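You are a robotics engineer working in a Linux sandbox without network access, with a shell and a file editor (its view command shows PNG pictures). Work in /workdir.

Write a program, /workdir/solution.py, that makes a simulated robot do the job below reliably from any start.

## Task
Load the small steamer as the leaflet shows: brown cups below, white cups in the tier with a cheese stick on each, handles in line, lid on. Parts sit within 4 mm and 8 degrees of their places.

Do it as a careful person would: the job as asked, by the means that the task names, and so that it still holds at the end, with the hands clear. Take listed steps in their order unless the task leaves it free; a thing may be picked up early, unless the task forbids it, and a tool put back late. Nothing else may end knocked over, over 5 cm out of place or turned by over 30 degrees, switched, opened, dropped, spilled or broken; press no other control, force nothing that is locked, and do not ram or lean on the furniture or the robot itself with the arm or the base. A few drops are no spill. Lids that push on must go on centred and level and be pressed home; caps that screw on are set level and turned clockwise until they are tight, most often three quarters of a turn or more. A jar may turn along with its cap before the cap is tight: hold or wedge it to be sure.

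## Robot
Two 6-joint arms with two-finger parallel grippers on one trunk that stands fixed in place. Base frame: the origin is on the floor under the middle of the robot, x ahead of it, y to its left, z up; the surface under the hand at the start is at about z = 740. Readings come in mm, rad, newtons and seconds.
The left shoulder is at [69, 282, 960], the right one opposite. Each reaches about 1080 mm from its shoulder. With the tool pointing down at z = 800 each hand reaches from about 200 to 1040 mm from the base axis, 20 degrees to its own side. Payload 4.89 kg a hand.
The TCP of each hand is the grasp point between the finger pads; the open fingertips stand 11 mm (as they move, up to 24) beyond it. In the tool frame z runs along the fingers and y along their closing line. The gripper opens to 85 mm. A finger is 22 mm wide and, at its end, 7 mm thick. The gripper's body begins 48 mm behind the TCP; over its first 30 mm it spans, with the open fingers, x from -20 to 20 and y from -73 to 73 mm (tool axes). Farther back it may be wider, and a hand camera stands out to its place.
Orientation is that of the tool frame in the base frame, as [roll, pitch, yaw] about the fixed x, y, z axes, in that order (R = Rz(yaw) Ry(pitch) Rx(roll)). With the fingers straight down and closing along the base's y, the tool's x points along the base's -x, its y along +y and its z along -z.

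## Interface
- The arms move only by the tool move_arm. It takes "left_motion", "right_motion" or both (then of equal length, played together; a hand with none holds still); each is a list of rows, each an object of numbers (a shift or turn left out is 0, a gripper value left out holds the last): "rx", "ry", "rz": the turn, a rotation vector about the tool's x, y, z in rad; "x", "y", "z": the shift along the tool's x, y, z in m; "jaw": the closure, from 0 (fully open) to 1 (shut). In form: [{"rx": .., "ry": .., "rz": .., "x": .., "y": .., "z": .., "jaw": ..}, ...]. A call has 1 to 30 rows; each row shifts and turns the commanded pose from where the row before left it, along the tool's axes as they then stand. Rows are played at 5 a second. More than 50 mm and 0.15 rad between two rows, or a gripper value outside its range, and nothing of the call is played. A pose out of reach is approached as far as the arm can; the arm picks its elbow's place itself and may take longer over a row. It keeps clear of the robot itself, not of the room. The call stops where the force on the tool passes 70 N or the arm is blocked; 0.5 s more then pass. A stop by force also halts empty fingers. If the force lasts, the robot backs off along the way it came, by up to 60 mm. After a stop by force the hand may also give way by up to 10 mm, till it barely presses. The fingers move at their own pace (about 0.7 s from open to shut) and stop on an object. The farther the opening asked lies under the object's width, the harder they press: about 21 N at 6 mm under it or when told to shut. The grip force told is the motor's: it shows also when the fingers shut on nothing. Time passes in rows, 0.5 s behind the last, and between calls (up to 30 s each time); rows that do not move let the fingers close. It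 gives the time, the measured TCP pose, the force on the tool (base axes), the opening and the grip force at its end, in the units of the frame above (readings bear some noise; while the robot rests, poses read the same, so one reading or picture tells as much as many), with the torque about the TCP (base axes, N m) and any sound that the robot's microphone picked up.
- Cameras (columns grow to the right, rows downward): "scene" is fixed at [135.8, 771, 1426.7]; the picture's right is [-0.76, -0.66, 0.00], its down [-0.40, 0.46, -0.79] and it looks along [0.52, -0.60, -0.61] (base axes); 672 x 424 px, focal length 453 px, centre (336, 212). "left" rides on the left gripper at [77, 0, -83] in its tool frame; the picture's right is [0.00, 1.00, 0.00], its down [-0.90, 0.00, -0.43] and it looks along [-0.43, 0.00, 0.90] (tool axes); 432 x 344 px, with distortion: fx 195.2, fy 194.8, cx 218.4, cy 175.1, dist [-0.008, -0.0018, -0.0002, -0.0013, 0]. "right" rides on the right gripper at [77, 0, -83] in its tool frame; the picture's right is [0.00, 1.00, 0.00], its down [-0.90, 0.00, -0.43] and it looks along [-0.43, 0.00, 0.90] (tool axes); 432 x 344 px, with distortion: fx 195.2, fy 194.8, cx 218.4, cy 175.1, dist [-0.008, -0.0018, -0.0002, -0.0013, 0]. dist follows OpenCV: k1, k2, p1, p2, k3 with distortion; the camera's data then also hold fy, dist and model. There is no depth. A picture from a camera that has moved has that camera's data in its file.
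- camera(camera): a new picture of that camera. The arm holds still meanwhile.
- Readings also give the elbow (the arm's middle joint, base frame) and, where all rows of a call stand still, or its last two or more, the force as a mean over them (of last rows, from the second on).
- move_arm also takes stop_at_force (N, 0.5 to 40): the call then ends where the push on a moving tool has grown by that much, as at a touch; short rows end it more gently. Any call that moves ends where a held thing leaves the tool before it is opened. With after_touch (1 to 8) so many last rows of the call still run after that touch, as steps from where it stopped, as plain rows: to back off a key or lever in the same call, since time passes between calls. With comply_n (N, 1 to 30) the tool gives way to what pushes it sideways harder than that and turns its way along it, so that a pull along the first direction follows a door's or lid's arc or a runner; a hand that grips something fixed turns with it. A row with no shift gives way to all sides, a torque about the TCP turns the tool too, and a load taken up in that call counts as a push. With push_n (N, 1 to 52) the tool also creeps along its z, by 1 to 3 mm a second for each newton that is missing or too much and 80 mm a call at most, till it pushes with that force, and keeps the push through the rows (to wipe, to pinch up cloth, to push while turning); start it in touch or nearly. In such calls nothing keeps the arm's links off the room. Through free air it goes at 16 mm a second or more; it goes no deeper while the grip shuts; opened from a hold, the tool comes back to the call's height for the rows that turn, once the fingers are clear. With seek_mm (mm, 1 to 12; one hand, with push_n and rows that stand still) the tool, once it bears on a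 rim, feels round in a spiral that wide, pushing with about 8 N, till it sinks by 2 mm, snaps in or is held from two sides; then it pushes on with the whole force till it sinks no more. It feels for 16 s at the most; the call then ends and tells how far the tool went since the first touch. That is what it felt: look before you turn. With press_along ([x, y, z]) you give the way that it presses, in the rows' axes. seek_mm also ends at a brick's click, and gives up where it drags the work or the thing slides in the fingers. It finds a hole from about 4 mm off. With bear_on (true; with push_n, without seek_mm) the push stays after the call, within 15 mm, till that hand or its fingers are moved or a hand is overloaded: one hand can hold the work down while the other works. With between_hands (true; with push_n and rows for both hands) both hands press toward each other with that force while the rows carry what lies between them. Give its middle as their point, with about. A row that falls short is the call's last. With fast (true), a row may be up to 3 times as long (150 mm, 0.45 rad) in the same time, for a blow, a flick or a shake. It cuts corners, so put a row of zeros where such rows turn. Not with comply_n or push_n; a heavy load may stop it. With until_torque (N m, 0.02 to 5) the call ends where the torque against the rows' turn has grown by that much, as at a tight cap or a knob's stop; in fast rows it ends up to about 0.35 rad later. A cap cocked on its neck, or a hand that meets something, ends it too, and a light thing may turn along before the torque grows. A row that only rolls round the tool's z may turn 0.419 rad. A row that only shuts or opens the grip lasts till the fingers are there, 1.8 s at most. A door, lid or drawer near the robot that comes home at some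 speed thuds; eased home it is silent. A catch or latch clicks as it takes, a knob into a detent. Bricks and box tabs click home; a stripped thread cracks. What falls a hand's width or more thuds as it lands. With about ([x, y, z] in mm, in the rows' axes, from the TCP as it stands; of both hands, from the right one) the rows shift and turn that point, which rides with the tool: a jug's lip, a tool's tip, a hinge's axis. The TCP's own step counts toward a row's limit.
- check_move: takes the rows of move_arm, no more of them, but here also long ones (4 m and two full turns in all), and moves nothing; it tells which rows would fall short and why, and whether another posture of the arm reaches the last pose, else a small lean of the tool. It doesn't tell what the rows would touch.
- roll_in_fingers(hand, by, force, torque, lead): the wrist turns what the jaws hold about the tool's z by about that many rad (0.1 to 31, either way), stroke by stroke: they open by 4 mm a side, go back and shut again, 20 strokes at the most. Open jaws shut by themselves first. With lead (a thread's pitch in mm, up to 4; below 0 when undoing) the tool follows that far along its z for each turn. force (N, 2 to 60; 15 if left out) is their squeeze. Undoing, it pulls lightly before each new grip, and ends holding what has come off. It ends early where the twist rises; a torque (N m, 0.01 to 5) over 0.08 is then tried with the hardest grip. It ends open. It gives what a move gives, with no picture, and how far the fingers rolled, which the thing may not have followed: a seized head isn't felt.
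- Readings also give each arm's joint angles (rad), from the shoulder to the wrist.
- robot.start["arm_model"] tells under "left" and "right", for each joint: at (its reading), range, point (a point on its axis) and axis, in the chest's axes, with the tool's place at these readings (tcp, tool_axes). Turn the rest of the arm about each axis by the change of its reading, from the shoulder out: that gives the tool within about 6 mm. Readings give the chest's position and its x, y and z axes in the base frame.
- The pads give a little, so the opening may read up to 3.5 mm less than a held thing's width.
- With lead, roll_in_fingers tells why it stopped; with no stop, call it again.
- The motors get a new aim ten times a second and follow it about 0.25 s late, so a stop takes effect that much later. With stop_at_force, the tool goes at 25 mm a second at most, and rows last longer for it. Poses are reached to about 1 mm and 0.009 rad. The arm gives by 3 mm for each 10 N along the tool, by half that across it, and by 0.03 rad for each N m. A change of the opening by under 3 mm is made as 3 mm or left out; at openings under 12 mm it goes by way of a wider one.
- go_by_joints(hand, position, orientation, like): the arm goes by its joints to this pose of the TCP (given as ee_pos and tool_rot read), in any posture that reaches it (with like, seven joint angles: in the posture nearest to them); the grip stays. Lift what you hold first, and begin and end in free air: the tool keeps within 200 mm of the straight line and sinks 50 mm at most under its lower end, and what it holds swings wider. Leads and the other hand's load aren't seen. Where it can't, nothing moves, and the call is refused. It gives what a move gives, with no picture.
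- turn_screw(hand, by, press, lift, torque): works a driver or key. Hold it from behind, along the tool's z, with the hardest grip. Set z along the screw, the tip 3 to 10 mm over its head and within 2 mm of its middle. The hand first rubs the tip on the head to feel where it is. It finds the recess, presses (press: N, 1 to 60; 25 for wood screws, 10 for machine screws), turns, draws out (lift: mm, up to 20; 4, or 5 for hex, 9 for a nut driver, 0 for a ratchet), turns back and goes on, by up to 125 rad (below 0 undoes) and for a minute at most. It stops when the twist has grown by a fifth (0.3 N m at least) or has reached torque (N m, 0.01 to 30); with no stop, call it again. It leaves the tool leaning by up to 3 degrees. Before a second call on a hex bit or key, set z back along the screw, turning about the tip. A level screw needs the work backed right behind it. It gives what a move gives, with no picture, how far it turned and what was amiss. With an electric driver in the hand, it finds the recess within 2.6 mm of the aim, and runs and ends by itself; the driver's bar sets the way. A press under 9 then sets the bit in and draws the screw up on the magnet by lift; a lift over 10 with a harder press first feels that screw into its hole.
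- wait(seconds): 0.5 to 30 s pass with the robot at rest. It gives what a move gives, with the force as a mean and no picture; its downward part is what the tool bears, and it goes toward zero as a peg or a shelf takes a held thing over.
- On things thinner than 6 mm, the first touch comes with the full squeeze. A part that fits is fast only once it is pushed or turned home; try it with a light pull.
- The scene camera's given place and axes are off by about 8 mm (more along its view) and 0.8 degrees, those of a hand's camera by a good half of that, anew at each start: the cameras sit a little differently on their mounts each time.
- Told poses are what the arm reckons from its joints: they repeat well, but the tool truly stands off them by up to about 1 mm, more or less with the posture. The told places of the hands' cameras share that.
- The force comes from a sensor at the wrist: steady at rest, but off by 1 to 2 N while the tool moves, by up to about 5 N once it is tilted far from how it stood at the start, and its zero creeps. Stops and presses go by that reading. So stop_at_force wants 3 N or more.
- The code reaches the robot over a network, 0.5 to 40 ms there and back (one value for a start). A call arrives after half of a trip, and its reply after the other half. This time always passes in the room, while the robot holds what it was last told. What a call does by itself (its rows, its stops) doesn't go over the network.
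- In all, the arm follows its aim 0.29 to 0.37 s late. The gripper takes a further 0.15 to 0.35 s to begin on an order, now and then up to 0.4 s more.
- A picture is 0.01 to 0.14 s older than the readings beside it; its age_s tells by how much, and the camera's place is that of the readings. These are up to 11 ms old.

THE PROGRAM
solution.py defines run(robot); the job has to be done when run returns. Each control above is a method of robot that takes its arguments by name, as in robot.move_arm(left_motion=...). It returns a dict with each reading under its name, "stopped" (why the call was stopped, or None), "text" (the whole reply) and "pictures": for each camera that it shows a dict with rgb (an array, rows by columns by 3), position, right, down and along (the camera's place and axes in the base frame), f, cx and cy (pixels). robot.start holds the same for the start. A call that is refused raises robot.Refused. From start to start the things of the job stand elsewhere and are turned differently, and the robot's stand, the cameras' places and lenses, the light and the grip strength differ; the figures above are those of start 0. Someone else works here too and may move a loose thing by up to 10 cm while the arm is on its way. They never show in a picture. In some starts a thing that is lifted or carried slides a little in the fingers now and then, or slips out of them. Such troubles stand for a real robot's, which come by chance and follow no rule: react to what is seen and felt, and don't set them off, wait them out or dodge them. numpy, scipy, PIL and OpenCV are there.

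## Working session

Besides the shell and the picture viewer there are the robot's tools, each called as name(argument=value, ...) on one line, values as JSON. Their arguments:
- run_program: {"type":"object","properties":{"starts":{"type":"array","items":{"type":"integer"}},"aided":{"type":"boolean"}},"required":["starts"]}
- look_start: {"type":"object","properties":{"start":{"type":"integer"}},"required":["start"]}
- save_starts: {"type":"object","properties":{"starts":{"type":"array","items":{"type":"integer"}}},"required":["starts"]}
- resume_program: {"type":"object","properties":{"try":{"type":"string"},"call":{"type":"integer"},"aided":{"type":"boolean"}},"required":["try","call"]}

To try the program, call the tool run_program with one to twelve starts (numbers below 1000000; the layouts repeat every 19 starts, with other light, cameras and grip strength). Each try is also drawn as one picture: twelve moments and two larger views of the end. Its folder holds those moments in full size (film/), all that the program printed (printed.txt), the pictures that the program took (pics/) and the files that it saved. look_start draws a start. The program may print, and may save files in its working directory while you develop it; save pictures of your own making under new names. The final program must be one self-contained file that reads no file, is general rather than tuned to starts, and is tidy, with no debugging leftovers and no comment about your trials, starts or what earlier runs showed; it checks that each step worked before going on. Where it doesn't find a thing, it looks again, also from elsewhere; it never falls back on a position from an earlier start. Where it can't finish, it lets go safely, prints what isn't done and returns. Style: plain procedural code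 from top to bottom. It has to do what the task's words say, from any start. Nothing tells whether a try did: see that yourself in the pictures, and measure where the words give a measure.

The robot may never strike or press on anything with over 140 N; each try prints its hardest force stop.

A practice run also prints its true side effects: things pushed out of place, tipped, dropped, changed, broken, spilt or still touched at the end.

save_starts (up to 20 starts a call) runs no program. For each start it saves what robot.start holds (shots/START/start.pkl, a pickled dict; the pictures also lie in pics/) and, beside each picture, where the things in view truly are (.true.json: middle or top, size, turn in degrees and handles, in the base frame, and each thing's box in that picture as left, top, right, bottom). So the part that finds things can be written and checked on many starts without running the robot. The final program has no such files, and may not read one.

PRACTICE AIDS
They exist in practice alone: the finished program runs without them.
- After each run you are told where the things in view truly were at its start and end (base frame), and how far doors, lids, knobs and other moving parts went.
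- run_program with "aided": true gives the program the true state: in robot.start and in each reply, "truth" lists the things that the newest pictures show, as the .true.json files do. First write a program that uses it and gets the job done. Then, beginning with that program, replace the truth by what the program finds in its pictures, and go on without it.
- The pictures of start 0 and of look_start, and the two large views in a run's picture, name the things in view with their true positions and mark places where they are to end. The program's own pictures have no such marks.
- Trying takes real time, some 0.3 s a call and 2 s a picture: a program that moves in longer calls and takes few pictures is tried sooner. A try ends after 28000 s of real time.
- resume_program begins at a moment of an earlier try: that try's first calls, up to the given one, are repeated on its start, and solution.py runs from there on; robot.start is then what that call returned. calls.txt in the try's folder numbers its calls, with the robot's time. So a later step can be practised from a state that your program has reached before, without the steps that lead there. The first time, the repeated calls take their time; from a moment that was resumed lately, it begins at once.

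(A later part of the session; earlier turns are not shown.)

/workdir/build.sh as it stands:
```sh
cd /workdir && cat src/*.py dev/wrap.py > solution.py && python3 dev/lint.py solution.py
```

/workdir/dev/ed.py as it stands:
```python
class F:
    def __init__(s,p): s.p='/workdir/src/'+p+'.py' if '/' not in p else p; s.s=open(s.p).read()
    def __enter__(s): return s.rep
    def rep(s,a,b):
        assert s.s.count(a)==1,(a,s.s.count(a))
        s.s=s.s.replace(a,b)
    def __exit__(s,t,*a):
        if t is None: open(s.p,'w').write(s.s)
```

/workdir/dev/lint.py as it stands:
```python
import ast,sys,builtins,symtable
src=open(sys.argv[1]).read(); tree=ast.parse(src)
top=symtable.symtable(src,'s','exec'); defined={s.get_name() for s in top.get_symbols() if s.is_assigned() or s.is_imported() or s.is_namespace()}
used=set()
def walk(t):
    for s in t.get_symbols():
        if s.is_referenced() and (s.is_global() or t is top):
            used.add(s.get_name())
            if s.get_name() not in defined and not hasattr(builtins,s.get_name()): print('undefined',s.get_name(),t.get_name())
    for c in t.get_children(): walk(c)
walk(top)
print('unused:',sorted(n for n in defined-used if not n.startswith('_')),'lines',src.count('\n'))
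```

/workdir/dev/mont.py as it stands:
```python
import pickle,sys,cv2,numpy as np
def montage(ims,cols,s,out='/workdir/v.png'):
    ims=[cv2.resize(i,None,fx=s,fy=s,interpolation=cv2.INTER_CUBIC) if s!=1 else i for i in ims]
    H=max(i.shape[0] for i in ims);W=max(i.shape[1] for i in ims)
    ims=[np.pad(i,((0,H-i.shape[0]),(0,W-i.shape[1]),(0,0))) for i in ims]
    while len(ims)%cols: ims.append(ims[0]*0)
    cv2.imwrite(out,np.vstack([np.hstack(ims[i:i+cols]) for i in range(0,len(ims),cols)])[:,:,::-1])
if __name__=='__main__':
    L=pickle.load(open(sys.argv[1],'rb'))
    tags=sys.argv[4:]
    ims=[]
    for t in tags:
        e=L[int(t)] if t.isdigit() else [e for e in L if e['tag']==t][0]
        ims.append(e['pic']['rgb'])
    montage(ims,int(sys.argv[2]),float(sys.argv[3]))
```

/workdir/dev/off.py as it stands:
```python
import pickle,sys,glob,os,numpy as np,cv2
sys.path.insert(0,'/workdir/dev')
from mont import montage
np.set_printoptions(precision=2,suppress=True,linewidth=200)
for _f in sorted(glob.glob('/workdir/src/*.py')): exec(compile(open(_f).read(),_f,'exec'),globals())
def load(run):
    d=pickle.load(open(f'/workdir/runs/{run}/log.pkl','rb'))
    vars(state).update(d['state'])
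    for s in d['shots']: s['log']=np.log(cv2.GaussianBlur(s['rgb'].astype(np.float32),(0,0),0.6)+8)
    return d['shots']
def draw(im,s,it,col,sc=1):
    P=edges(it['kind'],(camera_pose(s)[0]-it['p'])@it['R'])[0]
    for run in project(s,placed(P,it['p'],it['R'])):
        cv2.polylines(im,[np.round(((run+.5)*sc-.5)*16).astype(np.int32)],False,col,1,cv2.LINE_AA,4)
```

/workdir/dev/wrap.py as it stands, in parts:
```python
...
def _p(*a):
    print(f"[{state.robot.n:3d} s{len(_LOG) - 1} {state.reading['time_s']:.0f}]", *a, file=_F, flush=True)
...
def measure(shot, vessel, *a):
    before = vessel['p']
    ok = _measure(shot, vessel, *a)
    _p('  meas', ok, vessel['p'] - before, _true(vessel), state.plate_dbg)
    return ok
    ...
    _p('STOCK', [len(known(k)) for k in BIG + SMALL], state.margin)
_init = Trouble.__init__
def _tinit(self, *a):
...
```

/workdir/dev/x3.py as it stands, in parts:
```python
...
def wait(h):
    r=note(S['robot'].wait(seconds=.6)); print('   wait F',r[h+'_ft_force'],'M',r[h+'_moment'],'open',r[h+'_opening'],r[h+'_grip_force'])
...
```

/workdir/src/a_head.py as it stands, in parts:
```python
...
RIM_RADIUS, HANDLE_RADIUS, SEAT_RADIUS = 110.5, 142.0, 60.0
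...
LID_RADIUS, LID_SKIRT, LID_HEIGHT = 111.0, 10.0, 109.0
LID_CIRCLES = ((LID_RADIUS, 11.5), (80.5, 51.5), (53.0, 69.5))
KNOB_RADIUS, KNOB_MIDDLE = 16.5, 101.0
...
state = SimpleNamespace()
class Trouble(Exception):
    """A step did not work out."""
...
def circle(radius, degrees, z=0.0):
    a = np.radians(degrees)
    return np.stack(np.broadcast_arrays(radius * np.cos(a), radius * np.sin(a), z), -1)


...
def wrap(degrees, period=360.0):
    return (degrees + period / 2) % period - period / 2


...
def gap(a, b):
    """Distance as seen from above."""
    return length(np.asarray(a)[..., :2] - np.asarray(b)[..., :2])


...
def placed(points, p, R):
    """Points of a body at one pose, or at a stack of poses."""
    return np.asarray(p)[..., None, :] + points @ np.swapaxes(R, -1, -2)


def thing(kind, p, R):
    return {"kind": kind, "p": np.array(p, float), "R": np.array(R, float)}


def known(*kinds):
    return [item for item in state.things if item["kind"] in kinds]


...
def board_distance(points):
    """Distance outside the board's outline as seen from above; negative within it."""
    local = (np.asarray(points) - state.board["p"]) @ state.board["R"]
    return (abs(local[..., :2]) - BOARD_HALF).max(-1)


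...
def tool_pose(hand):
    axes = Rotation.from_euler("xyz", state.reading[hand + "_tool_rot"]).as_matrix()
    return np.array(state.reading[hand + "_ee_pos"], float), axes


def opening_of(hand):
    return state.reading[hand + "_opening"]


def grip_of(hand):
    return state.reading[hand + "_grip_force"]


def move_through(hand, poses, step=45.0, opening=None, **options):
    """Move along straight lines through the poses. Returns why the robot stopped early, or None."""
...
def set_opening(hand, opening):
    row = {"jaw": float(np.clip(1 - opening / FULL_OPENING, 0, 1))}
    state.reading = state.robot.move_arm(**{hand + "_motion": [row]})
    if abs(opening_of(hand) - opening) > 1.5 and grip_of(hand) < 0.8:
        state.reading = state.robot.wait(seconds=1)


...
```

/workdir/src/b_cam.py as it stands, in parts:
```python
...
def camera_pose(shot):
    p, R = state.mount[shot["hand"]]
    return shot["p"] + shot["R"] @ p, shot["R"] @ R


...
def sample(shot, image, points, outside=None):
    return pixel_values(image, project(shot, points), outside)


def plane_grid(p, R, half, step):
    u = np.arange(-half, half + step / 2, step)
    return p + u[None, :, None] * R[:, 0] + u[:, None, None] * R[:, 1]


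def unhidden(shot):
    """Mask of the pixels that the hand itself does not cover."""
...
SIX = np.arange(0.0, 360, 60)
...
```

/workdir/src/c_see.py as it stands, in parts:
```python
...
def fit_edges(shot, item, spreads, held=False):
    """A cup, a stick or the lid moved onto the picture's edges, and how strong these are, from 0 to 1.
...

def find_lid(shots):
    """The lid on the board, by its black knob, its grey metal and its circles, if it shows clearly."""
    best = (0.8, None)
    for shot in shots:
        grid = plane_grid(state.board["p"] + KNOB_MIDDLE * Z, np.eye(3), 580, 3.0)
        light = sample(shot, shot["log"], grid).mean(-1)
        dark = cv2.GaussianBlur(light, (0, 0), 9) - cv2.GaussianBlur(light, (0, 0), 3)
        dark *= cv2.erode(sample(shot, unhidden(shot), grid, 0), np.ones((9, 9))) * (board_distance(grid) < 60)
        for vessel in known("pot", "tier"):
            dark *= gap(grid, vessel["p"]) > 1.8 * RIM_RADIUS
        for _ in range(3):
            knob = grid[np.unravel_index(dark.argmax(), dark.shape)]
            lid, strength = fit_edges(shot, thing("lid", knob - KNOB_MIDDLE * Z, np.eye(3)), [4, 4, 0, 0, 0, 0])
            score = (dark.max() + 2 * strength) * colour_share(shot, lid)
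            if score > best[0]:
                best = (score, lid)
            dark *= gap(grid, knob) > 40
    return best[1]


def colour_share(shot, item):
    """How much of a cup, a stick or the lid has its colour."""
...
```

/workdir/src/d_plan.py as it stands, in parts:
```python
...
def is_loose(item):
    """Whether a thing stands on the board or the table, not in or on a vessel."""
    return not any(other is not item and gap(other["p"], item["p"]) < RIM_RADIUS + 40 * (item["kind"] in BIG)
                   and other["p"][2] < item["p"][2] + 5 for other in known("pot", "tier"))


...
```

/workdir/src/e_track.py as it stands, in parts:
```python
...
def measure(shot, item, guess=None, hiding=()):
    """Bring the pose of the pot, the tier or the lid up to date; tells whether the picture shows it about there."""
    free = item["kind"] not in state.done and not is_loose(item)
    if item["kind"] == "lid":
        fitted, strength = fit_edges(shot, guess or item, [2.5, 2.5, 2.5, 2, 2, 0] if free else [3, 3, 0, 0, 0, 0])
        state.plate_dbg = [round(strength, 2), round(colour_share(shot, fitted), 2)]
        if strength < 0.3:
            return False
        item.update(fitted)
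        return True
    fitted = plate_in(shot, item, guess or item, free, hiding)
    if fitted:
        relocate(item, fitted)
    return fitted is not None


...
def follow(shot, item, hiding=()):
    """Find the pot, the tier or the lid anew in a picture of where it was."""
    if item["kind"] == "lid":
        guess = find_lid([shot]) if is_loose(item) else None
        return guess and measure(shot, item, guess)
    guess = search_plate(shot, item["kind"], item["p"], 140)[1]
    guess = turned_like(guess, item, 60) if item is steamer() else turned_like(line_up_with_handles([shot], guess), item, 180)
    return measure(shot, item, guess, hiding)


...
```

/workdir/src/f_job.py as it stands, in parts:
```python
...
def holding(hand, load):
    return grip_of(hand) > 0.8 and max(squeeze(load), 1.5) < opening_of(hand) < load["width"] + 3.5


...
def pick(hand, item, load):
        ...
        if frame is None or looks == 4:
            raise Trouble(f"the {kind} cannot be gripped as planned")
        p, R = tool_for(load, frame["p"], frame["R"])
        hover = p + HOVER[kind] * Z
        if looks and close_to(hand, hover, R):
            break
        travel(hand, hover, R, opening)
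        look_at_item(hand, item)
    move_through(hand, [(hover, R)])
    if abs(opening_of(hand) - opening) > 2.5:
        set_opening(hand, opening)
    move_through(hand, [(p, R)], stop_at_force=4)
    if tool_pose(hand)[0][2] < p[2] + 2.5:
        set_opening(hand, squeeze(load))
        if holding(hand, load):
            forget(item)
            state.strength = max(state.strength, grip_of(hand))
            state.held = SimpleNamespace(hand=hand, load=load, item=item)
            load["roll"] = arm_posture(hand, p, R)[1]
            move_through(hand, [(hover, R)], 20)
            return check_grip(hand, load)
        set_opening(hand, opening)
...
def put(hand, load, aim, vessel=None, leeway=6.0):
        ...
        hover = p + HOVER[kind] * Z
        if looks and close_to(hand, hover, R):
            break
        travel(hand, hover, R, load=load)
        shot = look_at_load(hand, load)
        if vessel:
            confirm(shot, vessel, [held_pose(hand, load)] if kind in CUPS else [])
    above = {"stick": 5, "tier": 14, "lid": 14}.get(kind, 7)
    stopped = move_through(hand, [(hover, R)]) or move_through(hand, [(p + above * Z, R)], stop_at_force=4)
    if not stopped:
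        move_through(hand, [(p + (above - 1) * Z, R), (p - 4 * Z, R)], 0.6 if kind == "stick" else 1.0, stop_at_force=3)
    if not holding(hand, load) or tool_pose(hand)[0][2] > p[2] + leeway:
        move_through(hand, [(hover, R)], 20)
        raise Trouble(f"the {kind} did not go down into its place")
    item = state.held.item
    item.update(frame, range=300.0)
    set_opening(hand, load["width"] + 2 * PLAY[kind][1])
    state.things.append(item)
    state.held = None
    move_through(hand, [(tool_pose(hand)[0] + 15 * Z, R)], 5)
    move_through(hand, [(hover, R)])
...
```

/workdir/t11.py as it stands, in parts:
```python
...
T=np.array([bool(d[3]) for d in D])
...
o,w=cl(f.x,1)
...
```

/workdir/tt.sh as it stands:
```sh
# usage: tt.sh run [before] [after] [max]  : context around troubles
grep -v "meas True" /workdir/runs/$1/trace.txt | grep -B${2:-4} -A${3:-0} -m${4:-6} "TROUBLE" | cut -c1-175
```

```bash
cd /workdir; sh tt.sh 020_start13 4 7 2; echo; sh tt.sh 020_start16 6 12 2; echo; sh tt.sh 020_start17 7 12 2
```

```text
[296 s63 577]   item [-0.   0.3  0. ] stick [700.2  19.1 752. ] [0.78, 1.0] err[31.2 33.1  0.5] yaw+85 tilt 0/0 
[299 s63 583]   jaw 11.8 -> 21.6 0.8 N z 779.8 F [0.6, 0.9, -0.9]
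[300 s63 584]   jaw 27.0 -> 27.6 0.1 N z 779.8 F [0.7, 0.8, -0.8]
[302 s64 585]   item [-0.7  0.5  0. ] stick [699.5  19.5 752. ] [0.79, 1.0] err[30.5 33.5  0.5] yaw+84 tilt 0/0 
[302 s64 585] TROUBLE the stick was not gripped
[302 s64 585] RECOVER
[305 s65 591]   insp lid [ 873.6 -223.7  752. ] 0 err[0.6 1.3 0.5] tilt 0/0 
[308 s66 601]   insp tier [868.8  81.7 871. ] 0 err[-0.2  0.7  0.4] yaw-1 tilt 0/0 GOAL d[-0.9  1.3  0.1] yaw+0.4
[308 s66 601] PICK right stick [629.1 -45.  752. ] handicap 0.12 tilt 35 w 13.0
[312 s67 614]   item [0.3 0.2 0. ] stick [629.4 -44.7 752. ] [0.76, 1.0] err[-39.6 -30.7   0.5] yaw-10 tilt 0/0 
[315 s67 619]   jaw 11.8 -> 12.8 4.4 N z 780.0 F [0.2, 2.5, -0.9]
[319 s68 626]   load [-0. -0.  0.] [-0. -0.  0.] stick [920.2  52.7 955.4] [0.52, 0.53] err[  0.2 -59.2  59.9] yaw-59 tilt 0/0

[279 s59 576]       white cup [824.8  57.4 870.8] [0.55, 1.0] err[-51.2 -30.6  -0.2] tilt 0/0 GOAL d[1.1 0.2 0. ] yaw+0.0
[279 s59 576]       white cup [824.4  -2.9 870.8] [0.6, 1.0] err[-52.6  29.1  -0.2] tilt 0/0 GOAL d[ 0.1 -0.1  0. ] yaw-0.0
[279 s59 576] PICK left stick [ 620.5 -168.   752. ] handicap 0.06 tilt 25 w 13.0
[283 s60 587]   item [0.3 0.7 0. ] stick [ 620.8 -167.3  752. ] [0.73, 1.0] err[-0.2 -0.3  0.5] yaw-1 tilt 0/0 
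[286 s60 593]   jaw 11.8 -> 12.8 6.9 N z 780.6 F [-1.4, -0.2, 1.0]
[289 s60 596]   STOP row 9 (left hand): the held thing left the t [791.4, -39.3, 980.1] [-1.8, -1.1, 1.8] 10.8
[289 s60 598] TROUBLE the left hand did not get to [926.  60. 984.]: stopped in row 9 (left hand): the held thing left the tool; the commanded pose is now the measured one
[289 s60 598] RECOVER
[292 s61 607]   + NEW stick [730.2 -86.  752. ] [0.88, 1.0] err[-0.8  1.   0.5] yaw-1 tilt 0/0
[292 s61 607]   insp lid [ 878.6 -276.6  752. ] 0 err[-0.4  0.4  0.5] tilt 0/0 
[294 s62 613]   insp tier [875.8  29.  870.9] 0 err[-0.2  1.   0.3] yaw-0 tilt 0/0 GOAL d[-0.1  1.1 -0.2] yaw+0.7
[294 s62 613] PICK left stick [664.8 186.6 752. ] handicap 0.1 tilt 25 w 13.0
[298 s63 624]   item [-0.2 -0.4  0. ] stick [664.5 186.2 752. ] [0.81, 1.0] err[-0.5 -0.8  0.5] yaw+1 tilt 0/0 
[301 s63 629]   jaw 11.8 -> 13.1 4.8 N z 780.6 F [-0.3, -1.4, 0.5]
[305 s64 635]   load [ 0. -0.  0.] [ 0. -0.  0.] stick [926.3  58.7 957.3] [0.6, 0.62] err[-0.7 -0.3 -0.2] yaw+0 tilt 0/2
[309 s64 643]   jaw 19.0 -> 18.7 0.0 N z 924.4 F [-0.9, -1.0, 0.9]
[312 s65 646]   item [ 0.4 -1.1  0.6] stick [927.4  56.9 896.2] [0.85, 1.0] err[ 0.4 -1.1  0.7] yaw-0 tilt 0/0 GOAL d[ 0.1 -0.9  0. ] yaw+0.2
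[312 s65 646] PICK right stick [730.2 -86.  752. ] handicap 0.09 tilt 30 w 13.0
[316 s66 656]   item [-0.1 -1.5  0. ] stick [730.1 -87.5 752. ] [0.79, 1.0] err[-0.9 -0.5  0.5] yaw-1 tilt 0/0 
--
[403 s81 807]       stick [824.5  -2.1 895.9] [0.85, 1.0] err[ 0.5 -0.1  0.4] yaw-1 tilt 0/0 GOAL d[-0.1  0.3  0. ] yaw-0.3
[405 s82 809]   insp tier [875.8  27.7 870.9] 0 err[-0.2 -0.3  0.3] yaw-0 tilt 0/0 GOAL d[-0.1  1.1 -0.2] yaw+0.7
[405 s82 809] PICK right lid [ 878.6 -276.6  752. ] handicap 0.1 tilt 25 w 33.0
[408 s83 819]   item [-0.3  0.3  0. ] lid [ 878.4 -276.2  752. ] 0 err[-0.6  0.8  0.5] tilt 0/0 
[411 s83 824]   jaw 20.0 -> 33.7 39.2 N z 863.9 F [-2.2, -1.1, -0.5]
[415 s84 829]   load [-0.  0. -0.] [0. 0. 0.] lid [875.3  28.1 957.2] [0.28, 0.34] err[-0.8  0.2 -0.3] tilt 0/0
[419 s84 835] TROUBLE the lid did not go down into its place
[419 s84 835] RECOVER
[422 s85 840]   load [0. 0. 0.] [ 0. -0. -0.] lid [ 884.3 -291.4  787.7] [0.32, 0.36] err[0.3 0.5 3.2] tilt 0/0
[426 s85 847]   jaw 53.0 -> 53.6 0.0 N z 866.5 F [-1.6, -0.6, -1.3]
[429 s86 849]   item [-0.4  0.4  0. ] lid [ 883.1 -291.4  752. ] 0 err[-0.9  0.6  0.5] tilt 0/0 
[431 s87 855]   insp tier [875.5  28.9 870.9] 0 err[-0.5  0.9  0.3] yaw-0 tilt 0/0 GOAL d[-0.1  1.1 -0.2] yaw+0.7
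[433 s88 857]   insp lid [ 883.6 -291.7  752. ] 0 err[-0.4  0.3  0.5] tilt 0/0 
[436 s89 870]   insp tier [875.9  28.1 870.7] 0 err[-0.1  0.1  0.1] yaw-0 tilt 0/0 GOAL d[-0.1  1.1 -0.2] yaw+0.7
[436 s89 870] PICK right lid [ 883.6 -291.7  752. ] handicap 0.1 tilt 25 w 33.0
[439 s90 880]   item [-0.6 -0.4  0. ] lid [ 883. -292.  752.] 0 err[-1.  -0.   0.5] tilt 0/0 
[442 s90 885]   jaw 20.0 -> 33.7 38.8 N z 863.6 F [-2.9, -0.5, 2.0]
[446 s91 890]   load [-0. -0.  0.] [ 0.  0. -0.] lid [875.5  28.9 958. ] [0.28, 0.35] err[-1.4 -0.2 -0.5] tilt 0/0
[450 s91 898]   jaw 53.0 -> 53.6 0.0 N z 1035.5 F [-1.8, -0.3, -1.1]

[345 s70 705]   load [-0. -0. -0.] [-0.  0. -0.] stick [876.5 -11.  956.5] [0.51, 0.55] err[-0.5  1.  -0. ] yaw-0 tilt 0/0
[349 s70 713]   jaw 19.0 -> 18.7 0.1 N z 924.6 F [-1.8, 1.2, 1.6]
[352 s71 715]   item [ 0.5  0.8 -0.1] stick [877.7  -9.4 895.6] [0.85, 1.0] err[-0.3  1.6  0.1] yaw+1 tilt 0/0 GOAL d[0.6 1.1 0. ] yaw+0.5
[352 s71 715] PICK right stick [ 678.6 -421.3  752. ] handicap 0.0 tilt 5 w 13.0
[355 s72 721]   item [-0.3  0.6  0. ] stick [ 678.3 -420.7  752. ] [0.72, 1.0] err[ -48.7 -330.7    0.5] yaw-33 tilt 0/0 
[358 s72 727]   jaw 11.4 -> 12.7 3.1 N z 779.4 F [0.0, 0.3, 0.8]
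[359 s72 727]   STOP row 3 (right hand): the held thing left the  [677.0, -421.6, 838.5] [0.2, 0.0, 0.9] 11.5
[359 s72 729] TROUBLE the stick has slipped out
[359 s72 729] RECOVER
[362 s73 734]   meas False [0. 0. 0.] err[-1.4 -0.1  0.5] tilt 0/0 [np.float64(0.29), np.float32(1.0)]
[366 s75 738]   meas False [0. 0. 0.] err[-1.3  1.3  0.5] tilt 0/0 [np.float64(0.29), np.float32(1.0)]
[370 s77 741]   meas False [0. 0. 0.] err[-1.9  1.   0.5] tilt 0/0 [np.float64(0.29), np.float32(1.0)]
[370 s77 741] TROUBLE the lid is not where it was
[370 s77 741] RECOVER
[373 s78 754]   insp tier [875.1 -72.1 870.3] 0 err[-0.9 -0.1 -0.3] yaw-1 tilt 0/0 GOAL d[1.1 1.4 0.8] yaw+0.1
[388 s83 806]   + NEW stick [ 678.2 -421.5  752. ] [0.74, 1.0] err[ -48.8 -331.5    0.5] yaw-33 tilt 0/0
[388 s83 806] PICK right stick [ 678.2 -421.5  752. ] handicap 0.01 tilt 10 w 13.0
[391 s84 811]   item [0.  0.7 0. ] stick [ 678.3 -420.8  752. ] [0.71, 1.0] err[ -48.7 -330.8    0.5] yaw-33 tilt 0/0 
[394 s84 816]   jaw 11.4 -> 13.2 3.3 N z 780.0 F [1.4, -1.2, 0.2]
[398 s85 822]   load [ 0. -0.  0.] [-0.  0.  0.] stick [ 823.9 -101.5  955.9] [0.51, 0.55] err[-53.1  30.5  60.4] yaw-61 tilt 0/0
[402 s85 830]   jaw 19.0 -> 18.7 0.0 N z 924.3 F [-0.7, -0.3, 0.8]
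[405 s86 833]   item [-0.7  0.7  0.2] stick [ 824.3 -100.   896.2] [0.83, 1.0] err[-52.7  32.    0.7] yaw-62 tilt 0/0 GOAL d[-1.   0.2  0. ] yaw-0.9
[405 s86 833] PICK right stick [726.  -89.9 752. ] handicap 0.06 tilt 20 w 13.0
[408 s87 838]   item [0.9 0.6 0. ] stick [726.9 -89.3 752. ] [0.71, 1.0] err[-0.1  0.7  0.5] yaw+3 tilt 0/0 
[411 s87 843]   jaw 11.4 -> 13.2 3.3 N z 780.6 F [0.6, 0.1, 0.9]
```

```bash
cd /workdir; sh tt.sh 020_start18 7 9 2; tail -22 runs/020_start16/trace.txt | cut -c1-170
```

```text
[350 s71 668]   item [ 0.9 -0.6 -0.6] stick [876.9  19.6 896.2] [0.93, 1.0] err[-0.1  0.6  0.7] yaw+1 tilt 0/0 GOAL d[ 1.1 -0.2  0. ] yaw+0.7
[350 s71 668] PICK left stick [723.2 166.4 752. ] handicap 0.15 tilt 30 w 13.0
[353 s72 673]   item [ 1.1 -0.9  0. ] stick [724.3 165.5 752. ] [0.8, 1.0] err[1.3 0.5 0.5] yaw-1 tilt 0/0 
[356 s72 678]   jaw 11.8 -> 13.3 3.9 N z 779.9 F [0.8, -0.2, 1.1]
[360 s73 683]   load [ 0.  0. -0.] [-0. -0. -0.] stick [822.  106.8 956.7] [0.58, 0.58] err[ 1.   0.8 -0.8] yaw+0 tilt 0/0
[364 s73 691]   jaw 19.0 -> 18.6 0.1 N z 923.7 F [0.4, -0.1, 0.2]
[367 s74 693]   item [ 0.6 -1.2  1.3] stick [826.7 107.6 896.2] [0.9, 1.0] err[1.7 0.6 0.7] yaw+1 tilt 0/0 GOAL d[ 2.4 -0.7  0. ] yaw+0.6
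[367 s74 693] TROUBLE a stick is missing
[367 s74 693] RECOVER
[370 s75 702]   insp lid [ 878.5 -226.3  752. ] 0 err[-0.5  0.7  0.5] tilt 0/0 
[372 s76 708]   insp tier [874.3  78.8 870.9] 0 err[-0.7  0.8  0.3] yaw+0 tilt 0/0 GOAL d[-1.2  0.8  0.5] yaw+0.5
[394 s86 745]   + NEW stick [ 633.9 -251.2  752. ] [0.8, 0.96] err[-243.1 -270.2 -143.5] yaw+64 tilt 0/0
[394 s86 745] PICK left stick [ 633.9 -251.2  752. ] handicap 0.01 tilt 10 w 13.0
[398 s87 755]   item [1.1 0.7 0. ] stick [ 635.  -250.5  752. ] [0.83, 1.0] err[-242.  -269.5 -143.5] yaw+61 tilt 0/0 
[401 s87 762]   jaw 11.8 -> 12.9 17.5 N z 779.2 F [-0.1, 0.4, 0.0]
[402 s87 762]   STOP row 4 (left hand): the held thing left the t [635.7, -249.7, 840.0] [-0.5, 0.5, -0.5] 5.3
[402 s87 764] TROUBLE the stick has slipped out
[402 s87 764] RECOVER
[406 s88 775]   insp lid [ 878.2 -227.2  752. ] 0 err[-0.8 -0.2  0.5] tilt 0/0 
[408 s89 781]   insp tier [874.6  78.  870.6] 0 err[-0.4  0.  -0. ] yaw-0 tilt 0/0 GOAL d[-1.2  0.8  0.5] yaw+0.5
[412 s91 787]   + NEW stick [ 633.5 -251.9  752. ] [0.8, 0.69] err[-243.5 -270.9 -143.5] yaw+60 tilt 0/0
[412 s91 787] PICK left stick [ 633.5 -251.9  752. ] handicap 0.02 tilt 10 w 13.0
[416 s92 799]   item [1.6 2.1 0. ] stick [ 635.1 -249.7  752. ] [0.85, 1.0] err[-241.9 -268.7 -143.5] yaw+61 tilt 0/0 
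[419 s92 804]   jaw 11.8 -> 12.9 4.8 N z 779.3 F [-0.4, 0.1, 1.0]
[423 s93 810]   load [ 0. -0.  0.] [-0. -0. -0.] stick [822.   47.8 954.3] [0.58, 0.58] err[ -3.  -59.1  58.8] yaw+60 tilt 1/0
[427 s93 818]   jaw 19.0 -> 18.6 0.1 N z 923.2 F [0.0, 0.2, 0.6]
[419 s84 835] TROUBLE the lid did not go down into its place
[419 s84 835] RECOVER
[422 s85 840]   load [0. 0. 0.] [ 0. -0. -0.] lid [ 884.3 -291.4  787.7] [0.32, 0.36] err[0.3 0.5 3.2] tilt 0/0
[426 s85 847]   jaw 53.0 -> 53.6 0.0 N z 866.5 F [-1.6, -0.6, -1.3]
[429 s86 849]   meas True [-0.4  0.4  0. ] err[-0.9  0.6  0.5] tilt 0/0 [np.float64(0.35), np.float32(0.93)]
[429 s86 849]   item [-0.4  0.4  0. ] lid [ 883.1 -291.4  752. ] 0 err[-0.9  0.6  0.5] tilt 0/0 
[431 s87 855]   meas True [-0.3  1.2  0. ] err[-0.5  0.9  0.3] yaw-0 tilt 0/0 [18, 20, 18]
[431 s87 855]   insp tier [875.5  28.9 870.9] 0 err[-0.5  0.9  0.3] yaw-0 tilt 0/0 GOAL d[-0.1  1.1 -0.2] yaw+0.7
[433 s88 857]   meas True [ 0.6 -0.3  0. ] err[-0.4  0.3  0.5] tilt 0/0 [np.float64(0.49), np.float32(1.0)]
[433 s88 857]   insp lid [ 883.6 -291.7  752. ] 0 err[-0.4  0.3  0.5] tilt 0/0 
[436 s89 870]   meas True [ 0.3 -0.7 -0.3] err[-0.1  0.1  0.1] yaw-0 tilt 0/0 [19, 21, 18]
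[436 s89 870]   insp tier [875.9  28.1 870.7] 0 err[-0.1  0.1  0.1] yaw-0 tilt 0/0 GOAL d[-0.1  1.1 -0.2] yaw+0.7
[436 s89 870] PICK right lid [ 883.6 -291.7  752. ] handicap 0.1 tilt 25 w 33.0
[439 s90 880]   meas True [-0.6 -0.4  0. ] err[-1.  -0.   0.5] tilt 0/0 [np.float64(0.34), np.float32(0.98)]
[439 s90 880]   item [-0.6 -0.4  0. ] lid [ 883. -292.  752.] 0 err[-1.  -0.   0.5] tilt 0/0 
[442 s90 885]   jaw 20.0 -> 33.7 38.8 N z 863.6 F [-2.9, -0.5, 2.0]
[446 s91 890]   load [-0. -0.  0.] [ 0.  0. -0.] lid [875.5  28.9 958. ] [0.28, 0.35] err[-1.4 -0.2 -0.5] tilt 0/0
[450 s91 898]   jaw 53.0 -> 53.6 0.0 N z 1035.5 F [-1.8, -0.3, -1.1]
[455 s92 910]   meas True [ 1.  -0.3 -0. ] err[-0.3 -0.4 -0.5] tilt 0/0 [np.float64(0.49), np.float32(1.0)]
[455 s92 910]   insp lid [876.8  27.8 923. ] 0 err[-0.3 -0.4 -0.5] tilt 0/0 GOAL d[ 1.  -0.3 -0. ] yaw-0.0
[455 s92 910] DONE lid
[455 s92 910]       lid [876.8  27.8 923. ] 0 err[-0.3 -0.4 -0.5] tilt 0/0 GOAL d[ 1.  -0.3 -0. ] yaw-0.0
```

```bash
cd /workdir; grep -h "STOCK" runs/01[6-9]_*/trace.txt runs/020_*/trace.txt | tr '\n' ';'; grep "GONE\|NEW" runs/020_start18/trace.txt | head -5; cat > t36.py <<'E'
exec(open('/workdir/dev/off.py').read())
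rng=np.random.default_rng(0)
def knob_contrast(shot, lid):
    light = shot["log"].mean(-1)
    knob = placed(circle(8.0, SIX, LID_HEIGHT - 2), lid["p"], lid["R"])[None]
    dome = placed(circle(LID_CIRCLES[1][0], np.arange(0, 360, 15), LID_CIRCLES[1][1]), lid["p"], lid["R"])[None]
    return np.median(sample(shot, light, dome)) - np.median(sample(shot, light, knob))
for f in sorted(glob.glob('/workdir/runs/01[89]_*')+glob.glob('/workdir/runs/020_*')):
    S=load(os.path.basename(f)); T=[];W=[]
    for s in S:
        state.mount=s['mount']; state.things=s['things']
        if not s['tag'].startswith(('look_at<look_from','look_at_item')) or s['held'] or not known('lid'): continue
        lid=known('lid')[0]; eye=camera_pose(s)[0]
        if gap(eye,lid['p'])>130 or eye[2]-lid['p'][2]>330: continue
        f1,k=fit_edges(s,lid,[3,3,0,0,0,0]); T.append((round(k,2),round(knob_contrast(s,f1),2)))
        for d in (15,30,70):
            f1,k=fit_edges(s,dict(lid,p=lid['p']+circle(d,rng.uniform(0,360))),[3,3,0,0,0,0]); W.append((round(k,2),round(knob_contrast(s,f1),2),d))
    if T: print(f[-11:],'true min',np.min(T,0),len(T),'wrong max',[np.max([w[:2] for w in W if w[2]==d],0) for d in (15,30,70)],flush=True)
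E
python3 t36.py
```

```text
[ 43 s17 113] STOCK [1, 1, 1, 6, 6, 6] 33.0;[ 44 s17 106] STOCK [1, 1, 1, 6, 6, 6] 30.0;[ 44 s17 106] STOCK [1, 1, 1, 6, 6, 6] 36.0;[ 47 s18 120] STOCK [1, 1, 1, 6, 6, 6] 36.0;[ 43 s17 100] STOCK [1, 1, 1, 6, 6, 6] 34.5;[ 42 s17 105] STOCK [1, 1, 1, 6, 6, 6] 36.0;[ 44 s18 114] STOCK [1, 1, 1, 6, 6, 6] 34.5;[ 47 s17 114] STOCK [1, 1, 1, 6, 6, 6] 36.0;[ 43 s17 105] STOCK [1, 1, 1, 6, 6, 6] 36.0;[ 42 s17 106] STOCK [1, 1, 1, 6, 6, 6] 36.0;[ 46 s19 125] STOCK [1, 1, 1, 6, 6, 6] 36.0;[ 43 s17 108] STOCK [1, 1, 1, 6, 6, 6] 34.5;[ 42 s17 98] STOCK [1, 1, 1, 6, 6, 6] 31.5;[ 41 s17 100] STOCK [1, 1, 1, 6, 6, 6] 33.0;[ 46 s17 120] STOCK [1, 1, 1, 6, 6, 6] 34.5;[ 43 s17 112] STOCK [1, 1, 1, 6, 6, 6] 28.5;[ 42 s17 108] STOCK [1, 1, 1, 6, 6, 6] 36.0;[ 45 s17 115] STOCK [1, 1, 1, 6, 6, 6] 34.5;[ 44 s17 109] STOCK [1, 1, 1, 6, 6, 6] 36.0;[210 s47 419]   - GONE stick [ 634.2 -250.2  752. ] [0.83, 0.88] err[   9.2 -254.2    0.5] yaw+20 tilt 0/0
[394 s86 745]   + NEW stick [ 633.9 -251.2  752. ] [0.8, 0.96] err[-243.1 -270.2 -143.5] yaw+64 tilt 0/0
[412 s91 787]   + NEW stick [ 633.5 -251.9  752. ] [0.8, 0.69] err[-243.5 -270.9 -143.5] yaw+60 tilt 0/0
018_start11 true min [0.  0.1] 4 wrong max [array([0.27, 0.7 ]), array([0.23, 0.21]), array([0.18, 0.1 ])]
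/018_start7 true min [0.45 0.  ] 4 wrong max [array([0.53, 1.11]), array([0.24, 0.16]), array([0.2 , 0.18])]
/018_start8 true min [0.41 0.78] 2 wrong max [array([0.22, 0.73]), array([ 0.2 , -0.02]), array([0.16, 0.08])]
/018_start9 true min [0.47 0.32] 3 wrong max [array([0.29, 0.65]), array([0.21, 0.35]), array([0.14, 0.08])]
019_start12 true min [0.3  0.48] 3 wrong max [array([0.25, 0.97]), array([0.26, 0.28]), array([0.2 , 0.25])]
019_start14 true min [0.45 0.7 ] 5 wrong max [array([0.27, 0.85]), array([0.24, 0.24]), array([0.2 , 0.39])]
019_start15 true min [0.4  0.24] 5 wrong max [array([0.32, 1.06]), array([0.24, 0.39]), array([0.15, 0.08])]
020_start13 true min [0.32 0.38] 3 wrong max [array([0.29, 0.73]), array([0.22, 0.31]), array([0.13, 0.03])]
020_start16 true min [0.34 0.48] 6 wrong max [array([0.3 , 1.31]), array([0.25, 1.  ]), array([0.17, 0.92])]
020_start17 true min [0.29 0.4 ] 5 wrong max [array([0.25, 0.94]), array([0.22, 0.38]), array([0.17, 0.19])]
020_start18 true min [0.47 0.27] 5 wrong max [array([0.46, 1.13]), array([0.27, 0.6 ]), array([0.34, 0.34])]
```

```bash
cd /workdir; python3 - <<'E'
import sys; sys.path.insert(0,'/workdir/dev')
from ed import F
with F('a_head') as rep:
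    rep('''    if abs(opening_of(hand) - opening) > 1.5 and grip_of(hand) < 0.8:
        state.reading = state.robot.wait(seconds=1)
''','''    if abs(opening_of(hand) - opening) > 2.5 and grip_of(hand) < 10:
        state.reading = state.robot.wait(seconds=1)


def lower(hand, p, R, enough, step=45.0):
    """Go down to a pose or a light touch; a touch above the height that is enough has to come twice to count."""
    for _ in range(4):
        before = tool_pose(hand)[0][2]
        stopped = move_through(hand, [(p, R)], step, stop_at_force=3 if step < 5 else 4)
        height = tool_pose(hand)[0][2]
        if not stopped or height < enough or height > before - 1.5:
            return height
    return height
''')
with F('c_see') as rep:
    rep('''def find_lid(shots):
    """The lid on the board, by its black knob, its grey metal and its circles, if it shows clearly."""
    best = (0.8, None)
    for shot in shots:
        grid = plane_grid(state.board["p"] + KNOB_MIDDLE * Z, np.eye(3), 580, 3.0)
        light = sample(shot, shot["log"], grid).mean(-1)
        dark = cv2.GaussianBlur(light, (0, 0), 9) - cv2.GaussianBlur(light, (0, 0), 3)
        dark *= cv2.erode(sample(shot, unhidden(shot), grid, 0), np.ones((9, 9))) * (board_distance(grid) < 60)
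        for vessel in known("pot", "tier"):
            dark *= gap(grid, vessel["p"]) > 1.8 * RIM_RADIUS
        for _ in range(3):
            knob = grid[np.unravel_index(dark.argmax(), dark.shape)]
            lid, strength = fit_edges(shot, thing("lid", knob - KNOB_MIDDLE * Z, np.eye(3)), [4, 4, 0, 0, 0, 0])
            score = (dark.max() + 2 * strength) * colour_share(shot, lid)
            if score > best[0]:
                best = (score, lid)
            dark *= gap(grid, knob) > 40
    return best[1]
''','''def possible_lids(shot, around, half, away_from):
    """Lids fitted to the three spots over a level that look most like the black knob, each with its score."""
    grid = plane_grid(around + KNOB_MIDDLE * Z, np.eye(3), half, 3.0)
    light = sample(shot, shot["log"], grid).mean(-1)
    dark = cv2.GaussianBlur(light, (0, 0), 9) - cv2.GaussianBlur(light, (0, 0), 3)
    dark *= cv2.erode(sample(shot, unhidden(shot), grid, 0), np.ones((9, 9))) * (board_distance(grid) < 60)
    for vessel in away_from:
        dark *= gap(grid, vessel["p"]) > 1.8 * RIM_RADIUS
    lids = []
    for _ in range(3):
        knob = grid[np.unravel_index(dark.argmax(), dark.shape)]
        lid, strength = fit_edges(shot, thing("lid", knob - KNOB_MIDDLE * Z, np.eye(3)), [4, 4, 0, 0, 0, 0])
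        lids.append(((dark.max() + 2 * strength) * colour_share(shot, lid), lid))
        dark *= gap(grid, knob) > 40
    return lids


def find_lid(shots):
    """The lid on the board, by its black knob, its grey metal and its circles, if it shows clearly."""
    lids = [lid for shot in shots for lid in possible_lids(shot, state.board["p"], 580, known("pot", "tier"))]
    score, lid = max(lids, key=lambda match: match[0])
    return lid if score > 0.8 else None
''')
with F('e_track') as rep:
    rep('''        fitted, strength = fit_edges(shot, guess or item, [2.5, 2.5, 2.5, 2, 2, 0] if free else [3, 3, 0, 0, 0, 0])
        state.plate_dbg = [round(strength, 2), round(colour_share(shot, fitted), 2)]
        if strength < 0.3:
            return False
        item.update(fitted)
        return True
''','''        spreads = [2.5, 2.5, 2.5, 2, 2, 0] if free else [3, 3, 0, 0, 0, 0]
        others = [lid for score, lid in possible_lids(shot, item["p"], 150, []) if score > 0.6]
        fitted, strength = max((fit_edges(shot, lid, spreads) for lid in [item, *others]), key=lambda fit: fit[1])
        state.plate_dbg = [round(strength, 2), round(colour_share(shot, fitted), 2)]
        if strength < 0.24 or colour_share(shot, fitted) < 0.6:
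            return False
        item.update(fitted)
        return True
''')
    rep('''    """Find the pot, the tier or the lid anew in a picture of where it was."""
    if item["kind"] == "lid":
        guess = find_lid([shot]) if is_loose(item) else None
        return guess and measure(shot, item, guess)
''','''    """Find the pot, the tier or the lid anew in a picture of where it was."""
    if item["kind"] == "lid":
        return measure(shot, item)
''')
with F('f_job') as rep:
    rep('''    move_through(hand, [(p, R)], stop_at_force=4)
    if tool_pose(hand)[0][2] < p[2] + 2.5:
''','''    if lower(hand, p, R, p[2] + 1) < p[2] + 2.5:
''')
    rep('''    stopped = move_through(hand, [(hover, R)]) or move_through(hand, [(p + above * Z, R)], stop_at_force=4)
    if not stopped:
        move_through(hand, [(p + (above - 1) * Z, R), (p - 4 * Z, R)], 0.6 if kind == "stick" else 1.0, stop_at_force=3)
    if not holding(hand, load) or tool_pose(hand)[0][2] > p[2] + leeway:
''','''    move_through(hand, [(hover, R)])
    height = lower(hand, p + above * Z, R, p[2] + above + 1)
    if height < p[2] + above + 2:
        height = lower(hand, p - 4 * Z, R, p[2] + 1.5, 0.6 if kind == "stick" else 1.0)
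    if not holding(hand, load) or height > p[2] + leeway:
''')
with F('/workdir/dev/wrap.py') as rep:
    rep('''_init = Trouble.__init__''','''_lower = lower
def lower(hand, p, R, enough, step=45.0):
    n = state.robot.n
    h = _lower(hand, p, R, enough, step)
    if state.robot.n - n > 1 or h > enough: _p('  LOWER', state.robot.n - n, 'calls; over enough', round(h - enough, 1), 'step', step)
    return h
_init = Trouble.__init__''')
E
cat > t36.py <<'E'
exec(open('/workdir/dev/off.py').read())
rng=np.random.default_rng(0)
for f in sorted(glob.glob('/workdir/runs/01[89]_*')+glob.glob('/workdir/runs/020_*')):
    S=load(os.path.basename(f)); out=[]
    for s in S:
        state.mount=s['mount']; state.things=s['things']; state.done=s['done']
        if not s['tag'].startswith(('look_at<look_from','look_at_item')) or s['held'] or not known('lid'): continue
        lid=known('lid')[0]; eye=camera_pose(s)[0]; true=dict(lid)
        if gap(eye,lid['p'])>130 or eye[2]-lid['p'][2]>330: continue
        r=''
        for d in (0,20,80):
            lid.update(true); lid['p']=true['p']+circle(d,rng.uniform(0,360))
            ok=measure(s,lid); r+=f"{'' if ok else '!'}{gap(lid['p'],true['p']):.0f}/"
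        out.append(s['tag'][8:10]+r+str(state.plate_dbg[0]))
    print(f[-11:],*out,flush=True)
E
python3 t36.py
```

```text
018_start11 it!0/!20/!80/0.0 lo2/2/16/0.27 it1/1/1/0.51 lo1/1/1/0.56
/018_start7 lo2/2/2/0.45 it2/!20/!80/0.08 it1/1/1/0.55 lo1/1/1/0.55
/018_start8 it2/2/2/0.41 lo1/1/1/0.43
/018_start9 lo2/2/2/0.48 it1/2/!80/0.12 lo2/1/1/0.49
019_start12 lo1/1/1/0.31 it0/0/0/0.31 lo1/1/1/0.47
019_start13
019_start14 lo2/2/2/0.45 lo1/1/1/0.47 lo1/1/1/0.47 it2/2/2/0.57 lo1/1/1/0.54
019_start15 lo1/1/1/0.41 it1/14/!80/0.11 lo1/1/1/0.41 it1/12/13/0.28 lo2/2/2/0.49
020_start13 lo2/2/2/0.36 it1/7/6/0.28 lo1/1/1/0.51
020_start16 lo1/1/1/0.47 it0/0/0/0.34 it1/1/7/0.27 lo1/1/1/0.49 it1/1/1/0.35 lo1/1/1/0.5
020_start17 lo1/3/3/0.29 lo2/3/3/0.28 lo2/2/2/0.29 it1/1/1/0.37 lo1/1/1/0.49
020_start18 it2/!20/!80/0.0 lo0/0/0/0.48 lo1/1/1/0.47 it1/20/20/0.29 lo1/1/1/0.58
```

```bash
cd /workdir; cat src/a_head.py > solution.py; cat >> solution.py <<'E'

def run(robot):
    state.robot, state.reading = robot, robot.start
    hand = "right"
    p, R = tool_pose(hand)
    print(p, opening_of(hand))
    set_opening(hand, 9.0)
    print(opening_of(hand), grip_of(hand))
    print(move_through(hand, [(p + 60 * Z, R)], 20), opening_of(hand), grip_of(hand))
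    state.reading = robot.wait(seconds=1)
    print(opening_of(hand), grip_of(hand))
    print(move_through(hand, [(p + 150 * Z, R)], 20), opening_of(hand), grip_of(hand))
    print(move_through(hand, [(p + 1 * Z, R)], 20), opening_of(hand), grip_of(hand))
    set_opening(hand, 25.0)
    move_through(hand, [(p + 60 * Z, R)], 20)
E
```

```text
(no output)
```

resume_program(try="020_start17", call=357, aided=true)

```text
start 17: the program ran to its end; ended at 738 s after 7 calls; force stops 0; side effects: none; picture: runs/021_start17/film.png
truly, at the start (base frame, mm): small steamer pot middle [876.0, -72.0, 814.0], turned -90.0 degrees; small steamer tier middle [879.0, 243.0, 785.0], turned -68.0 degrees; small steamer lid middle [970.0, -352.0, 806.0], turned 95.0 degrees; brown batter cup middle [651.0, 173.0, 767.0], turned -90.0 degrees; white batter cup middle [718.0, -240.0, 767.0], turned 42.0 degrees; cheese stick middle [673.0, 53.0, 757.0], turned -86.0 degrees; brown batter cup middle [623.0, 265.0, 767.0], turned -21.0 degrees; white batter cup middle [618.0, -401.0, 767.0], turned 55.0 degrees; cheese stick middle [673.0, 3.0, 757.0], turned -96.0 degrees; brown batter cup middle [634.0, 352.0, 767.0], turned -155.0 degrees; white batter cup middle [651.0, -477.0, 767.0], turned -90.0 degrees; cheese stick middle [727.0, -90.0, 757.0], turned 140.0 degrees; brown batter cup middle [671.0, 104.0, 767.0], turned -106.0 degrees; white batter cup middle [616.0, -251.0, 767.0], turned 91.0 degrees; cheese stick middle [632.0, -35.0, 757.0], turned 4.0 degrees; brown batter cup middle [729.0, 253.0, 767.0], turned -90.0 degrees
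truly, at the end (base frame, mm): small steamer pot middle [876.0, -72.0, 814.0], turned -90.0 degrees; small steamer tier middle [876.0, -72.0, 900.0], turned -90.0 degrees; small steamer lid middle [970.0, -352.0, 806.0], turned 95.0 degrees; brown batter cup middle [928.0, -42.0, 837.0], turned -165.0 degrees; white batter cup middle [928.0, -102.0, 886.0], turned 41.0 degrees; cheese stick middle [878.0, -11.0, 901.0], turned -91.0 degrees; brown batter cup middle [929.0, -102.0, 837.0], turned -36.0 degrees; white batter cup middle [928.0, -41.0, 886.0], turned 108.0 degrees; cheese stick middle [877.0, -132.0, 901.0], turned -90.0 degrees; brown batter cup middle [876.0, -11.0, 837.0], turned -97.0 degrees; white batter cup middle [825.0, -40.0, 886.0], turned -31.0 degrees; cheese stick middle [727.0, -90.0, 757.0], turned 140.0 degrees; brown batter cup middle [876.0, -133.0, 837.0], turned -114.0 degrees; white batter cup middle [877.0, -11.0, 886.0], turned 98.0 degrees; cheese stick middle [929.0, -41.0, 901.0], turned 29.0 degrees; brown batter cup middle [823.0, -101.0, 837.0], turned -113.0 degrees
[ 677.5 -419.9  779.4] 26.9
12.7 10.0
stopped in row 4 (right hand): the held thing left the tool; the commanded pose is now the measured one 8.9 0.0
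8.9 0.1
None 8.9 0.1
None 9.1 0.9
```

```bash
cd /workdir; sh build.sh; cat > sm.sh <<'E'
# usage: sm.sh runprefix : summary of troubles
for r in /workdir/runs/$1_*; do echo "$(basename $r) $(grep -c . $r/trace.txt) $(grep DONE $r/trace.txt | tail -1)"; grep -h "TROUBLE\|STOP\|LOWER\|TEXT" $r/trace.txt | cut -c1-130 | head -${2:-8}; done
E
```

```text
unused: [] lines 1688
```

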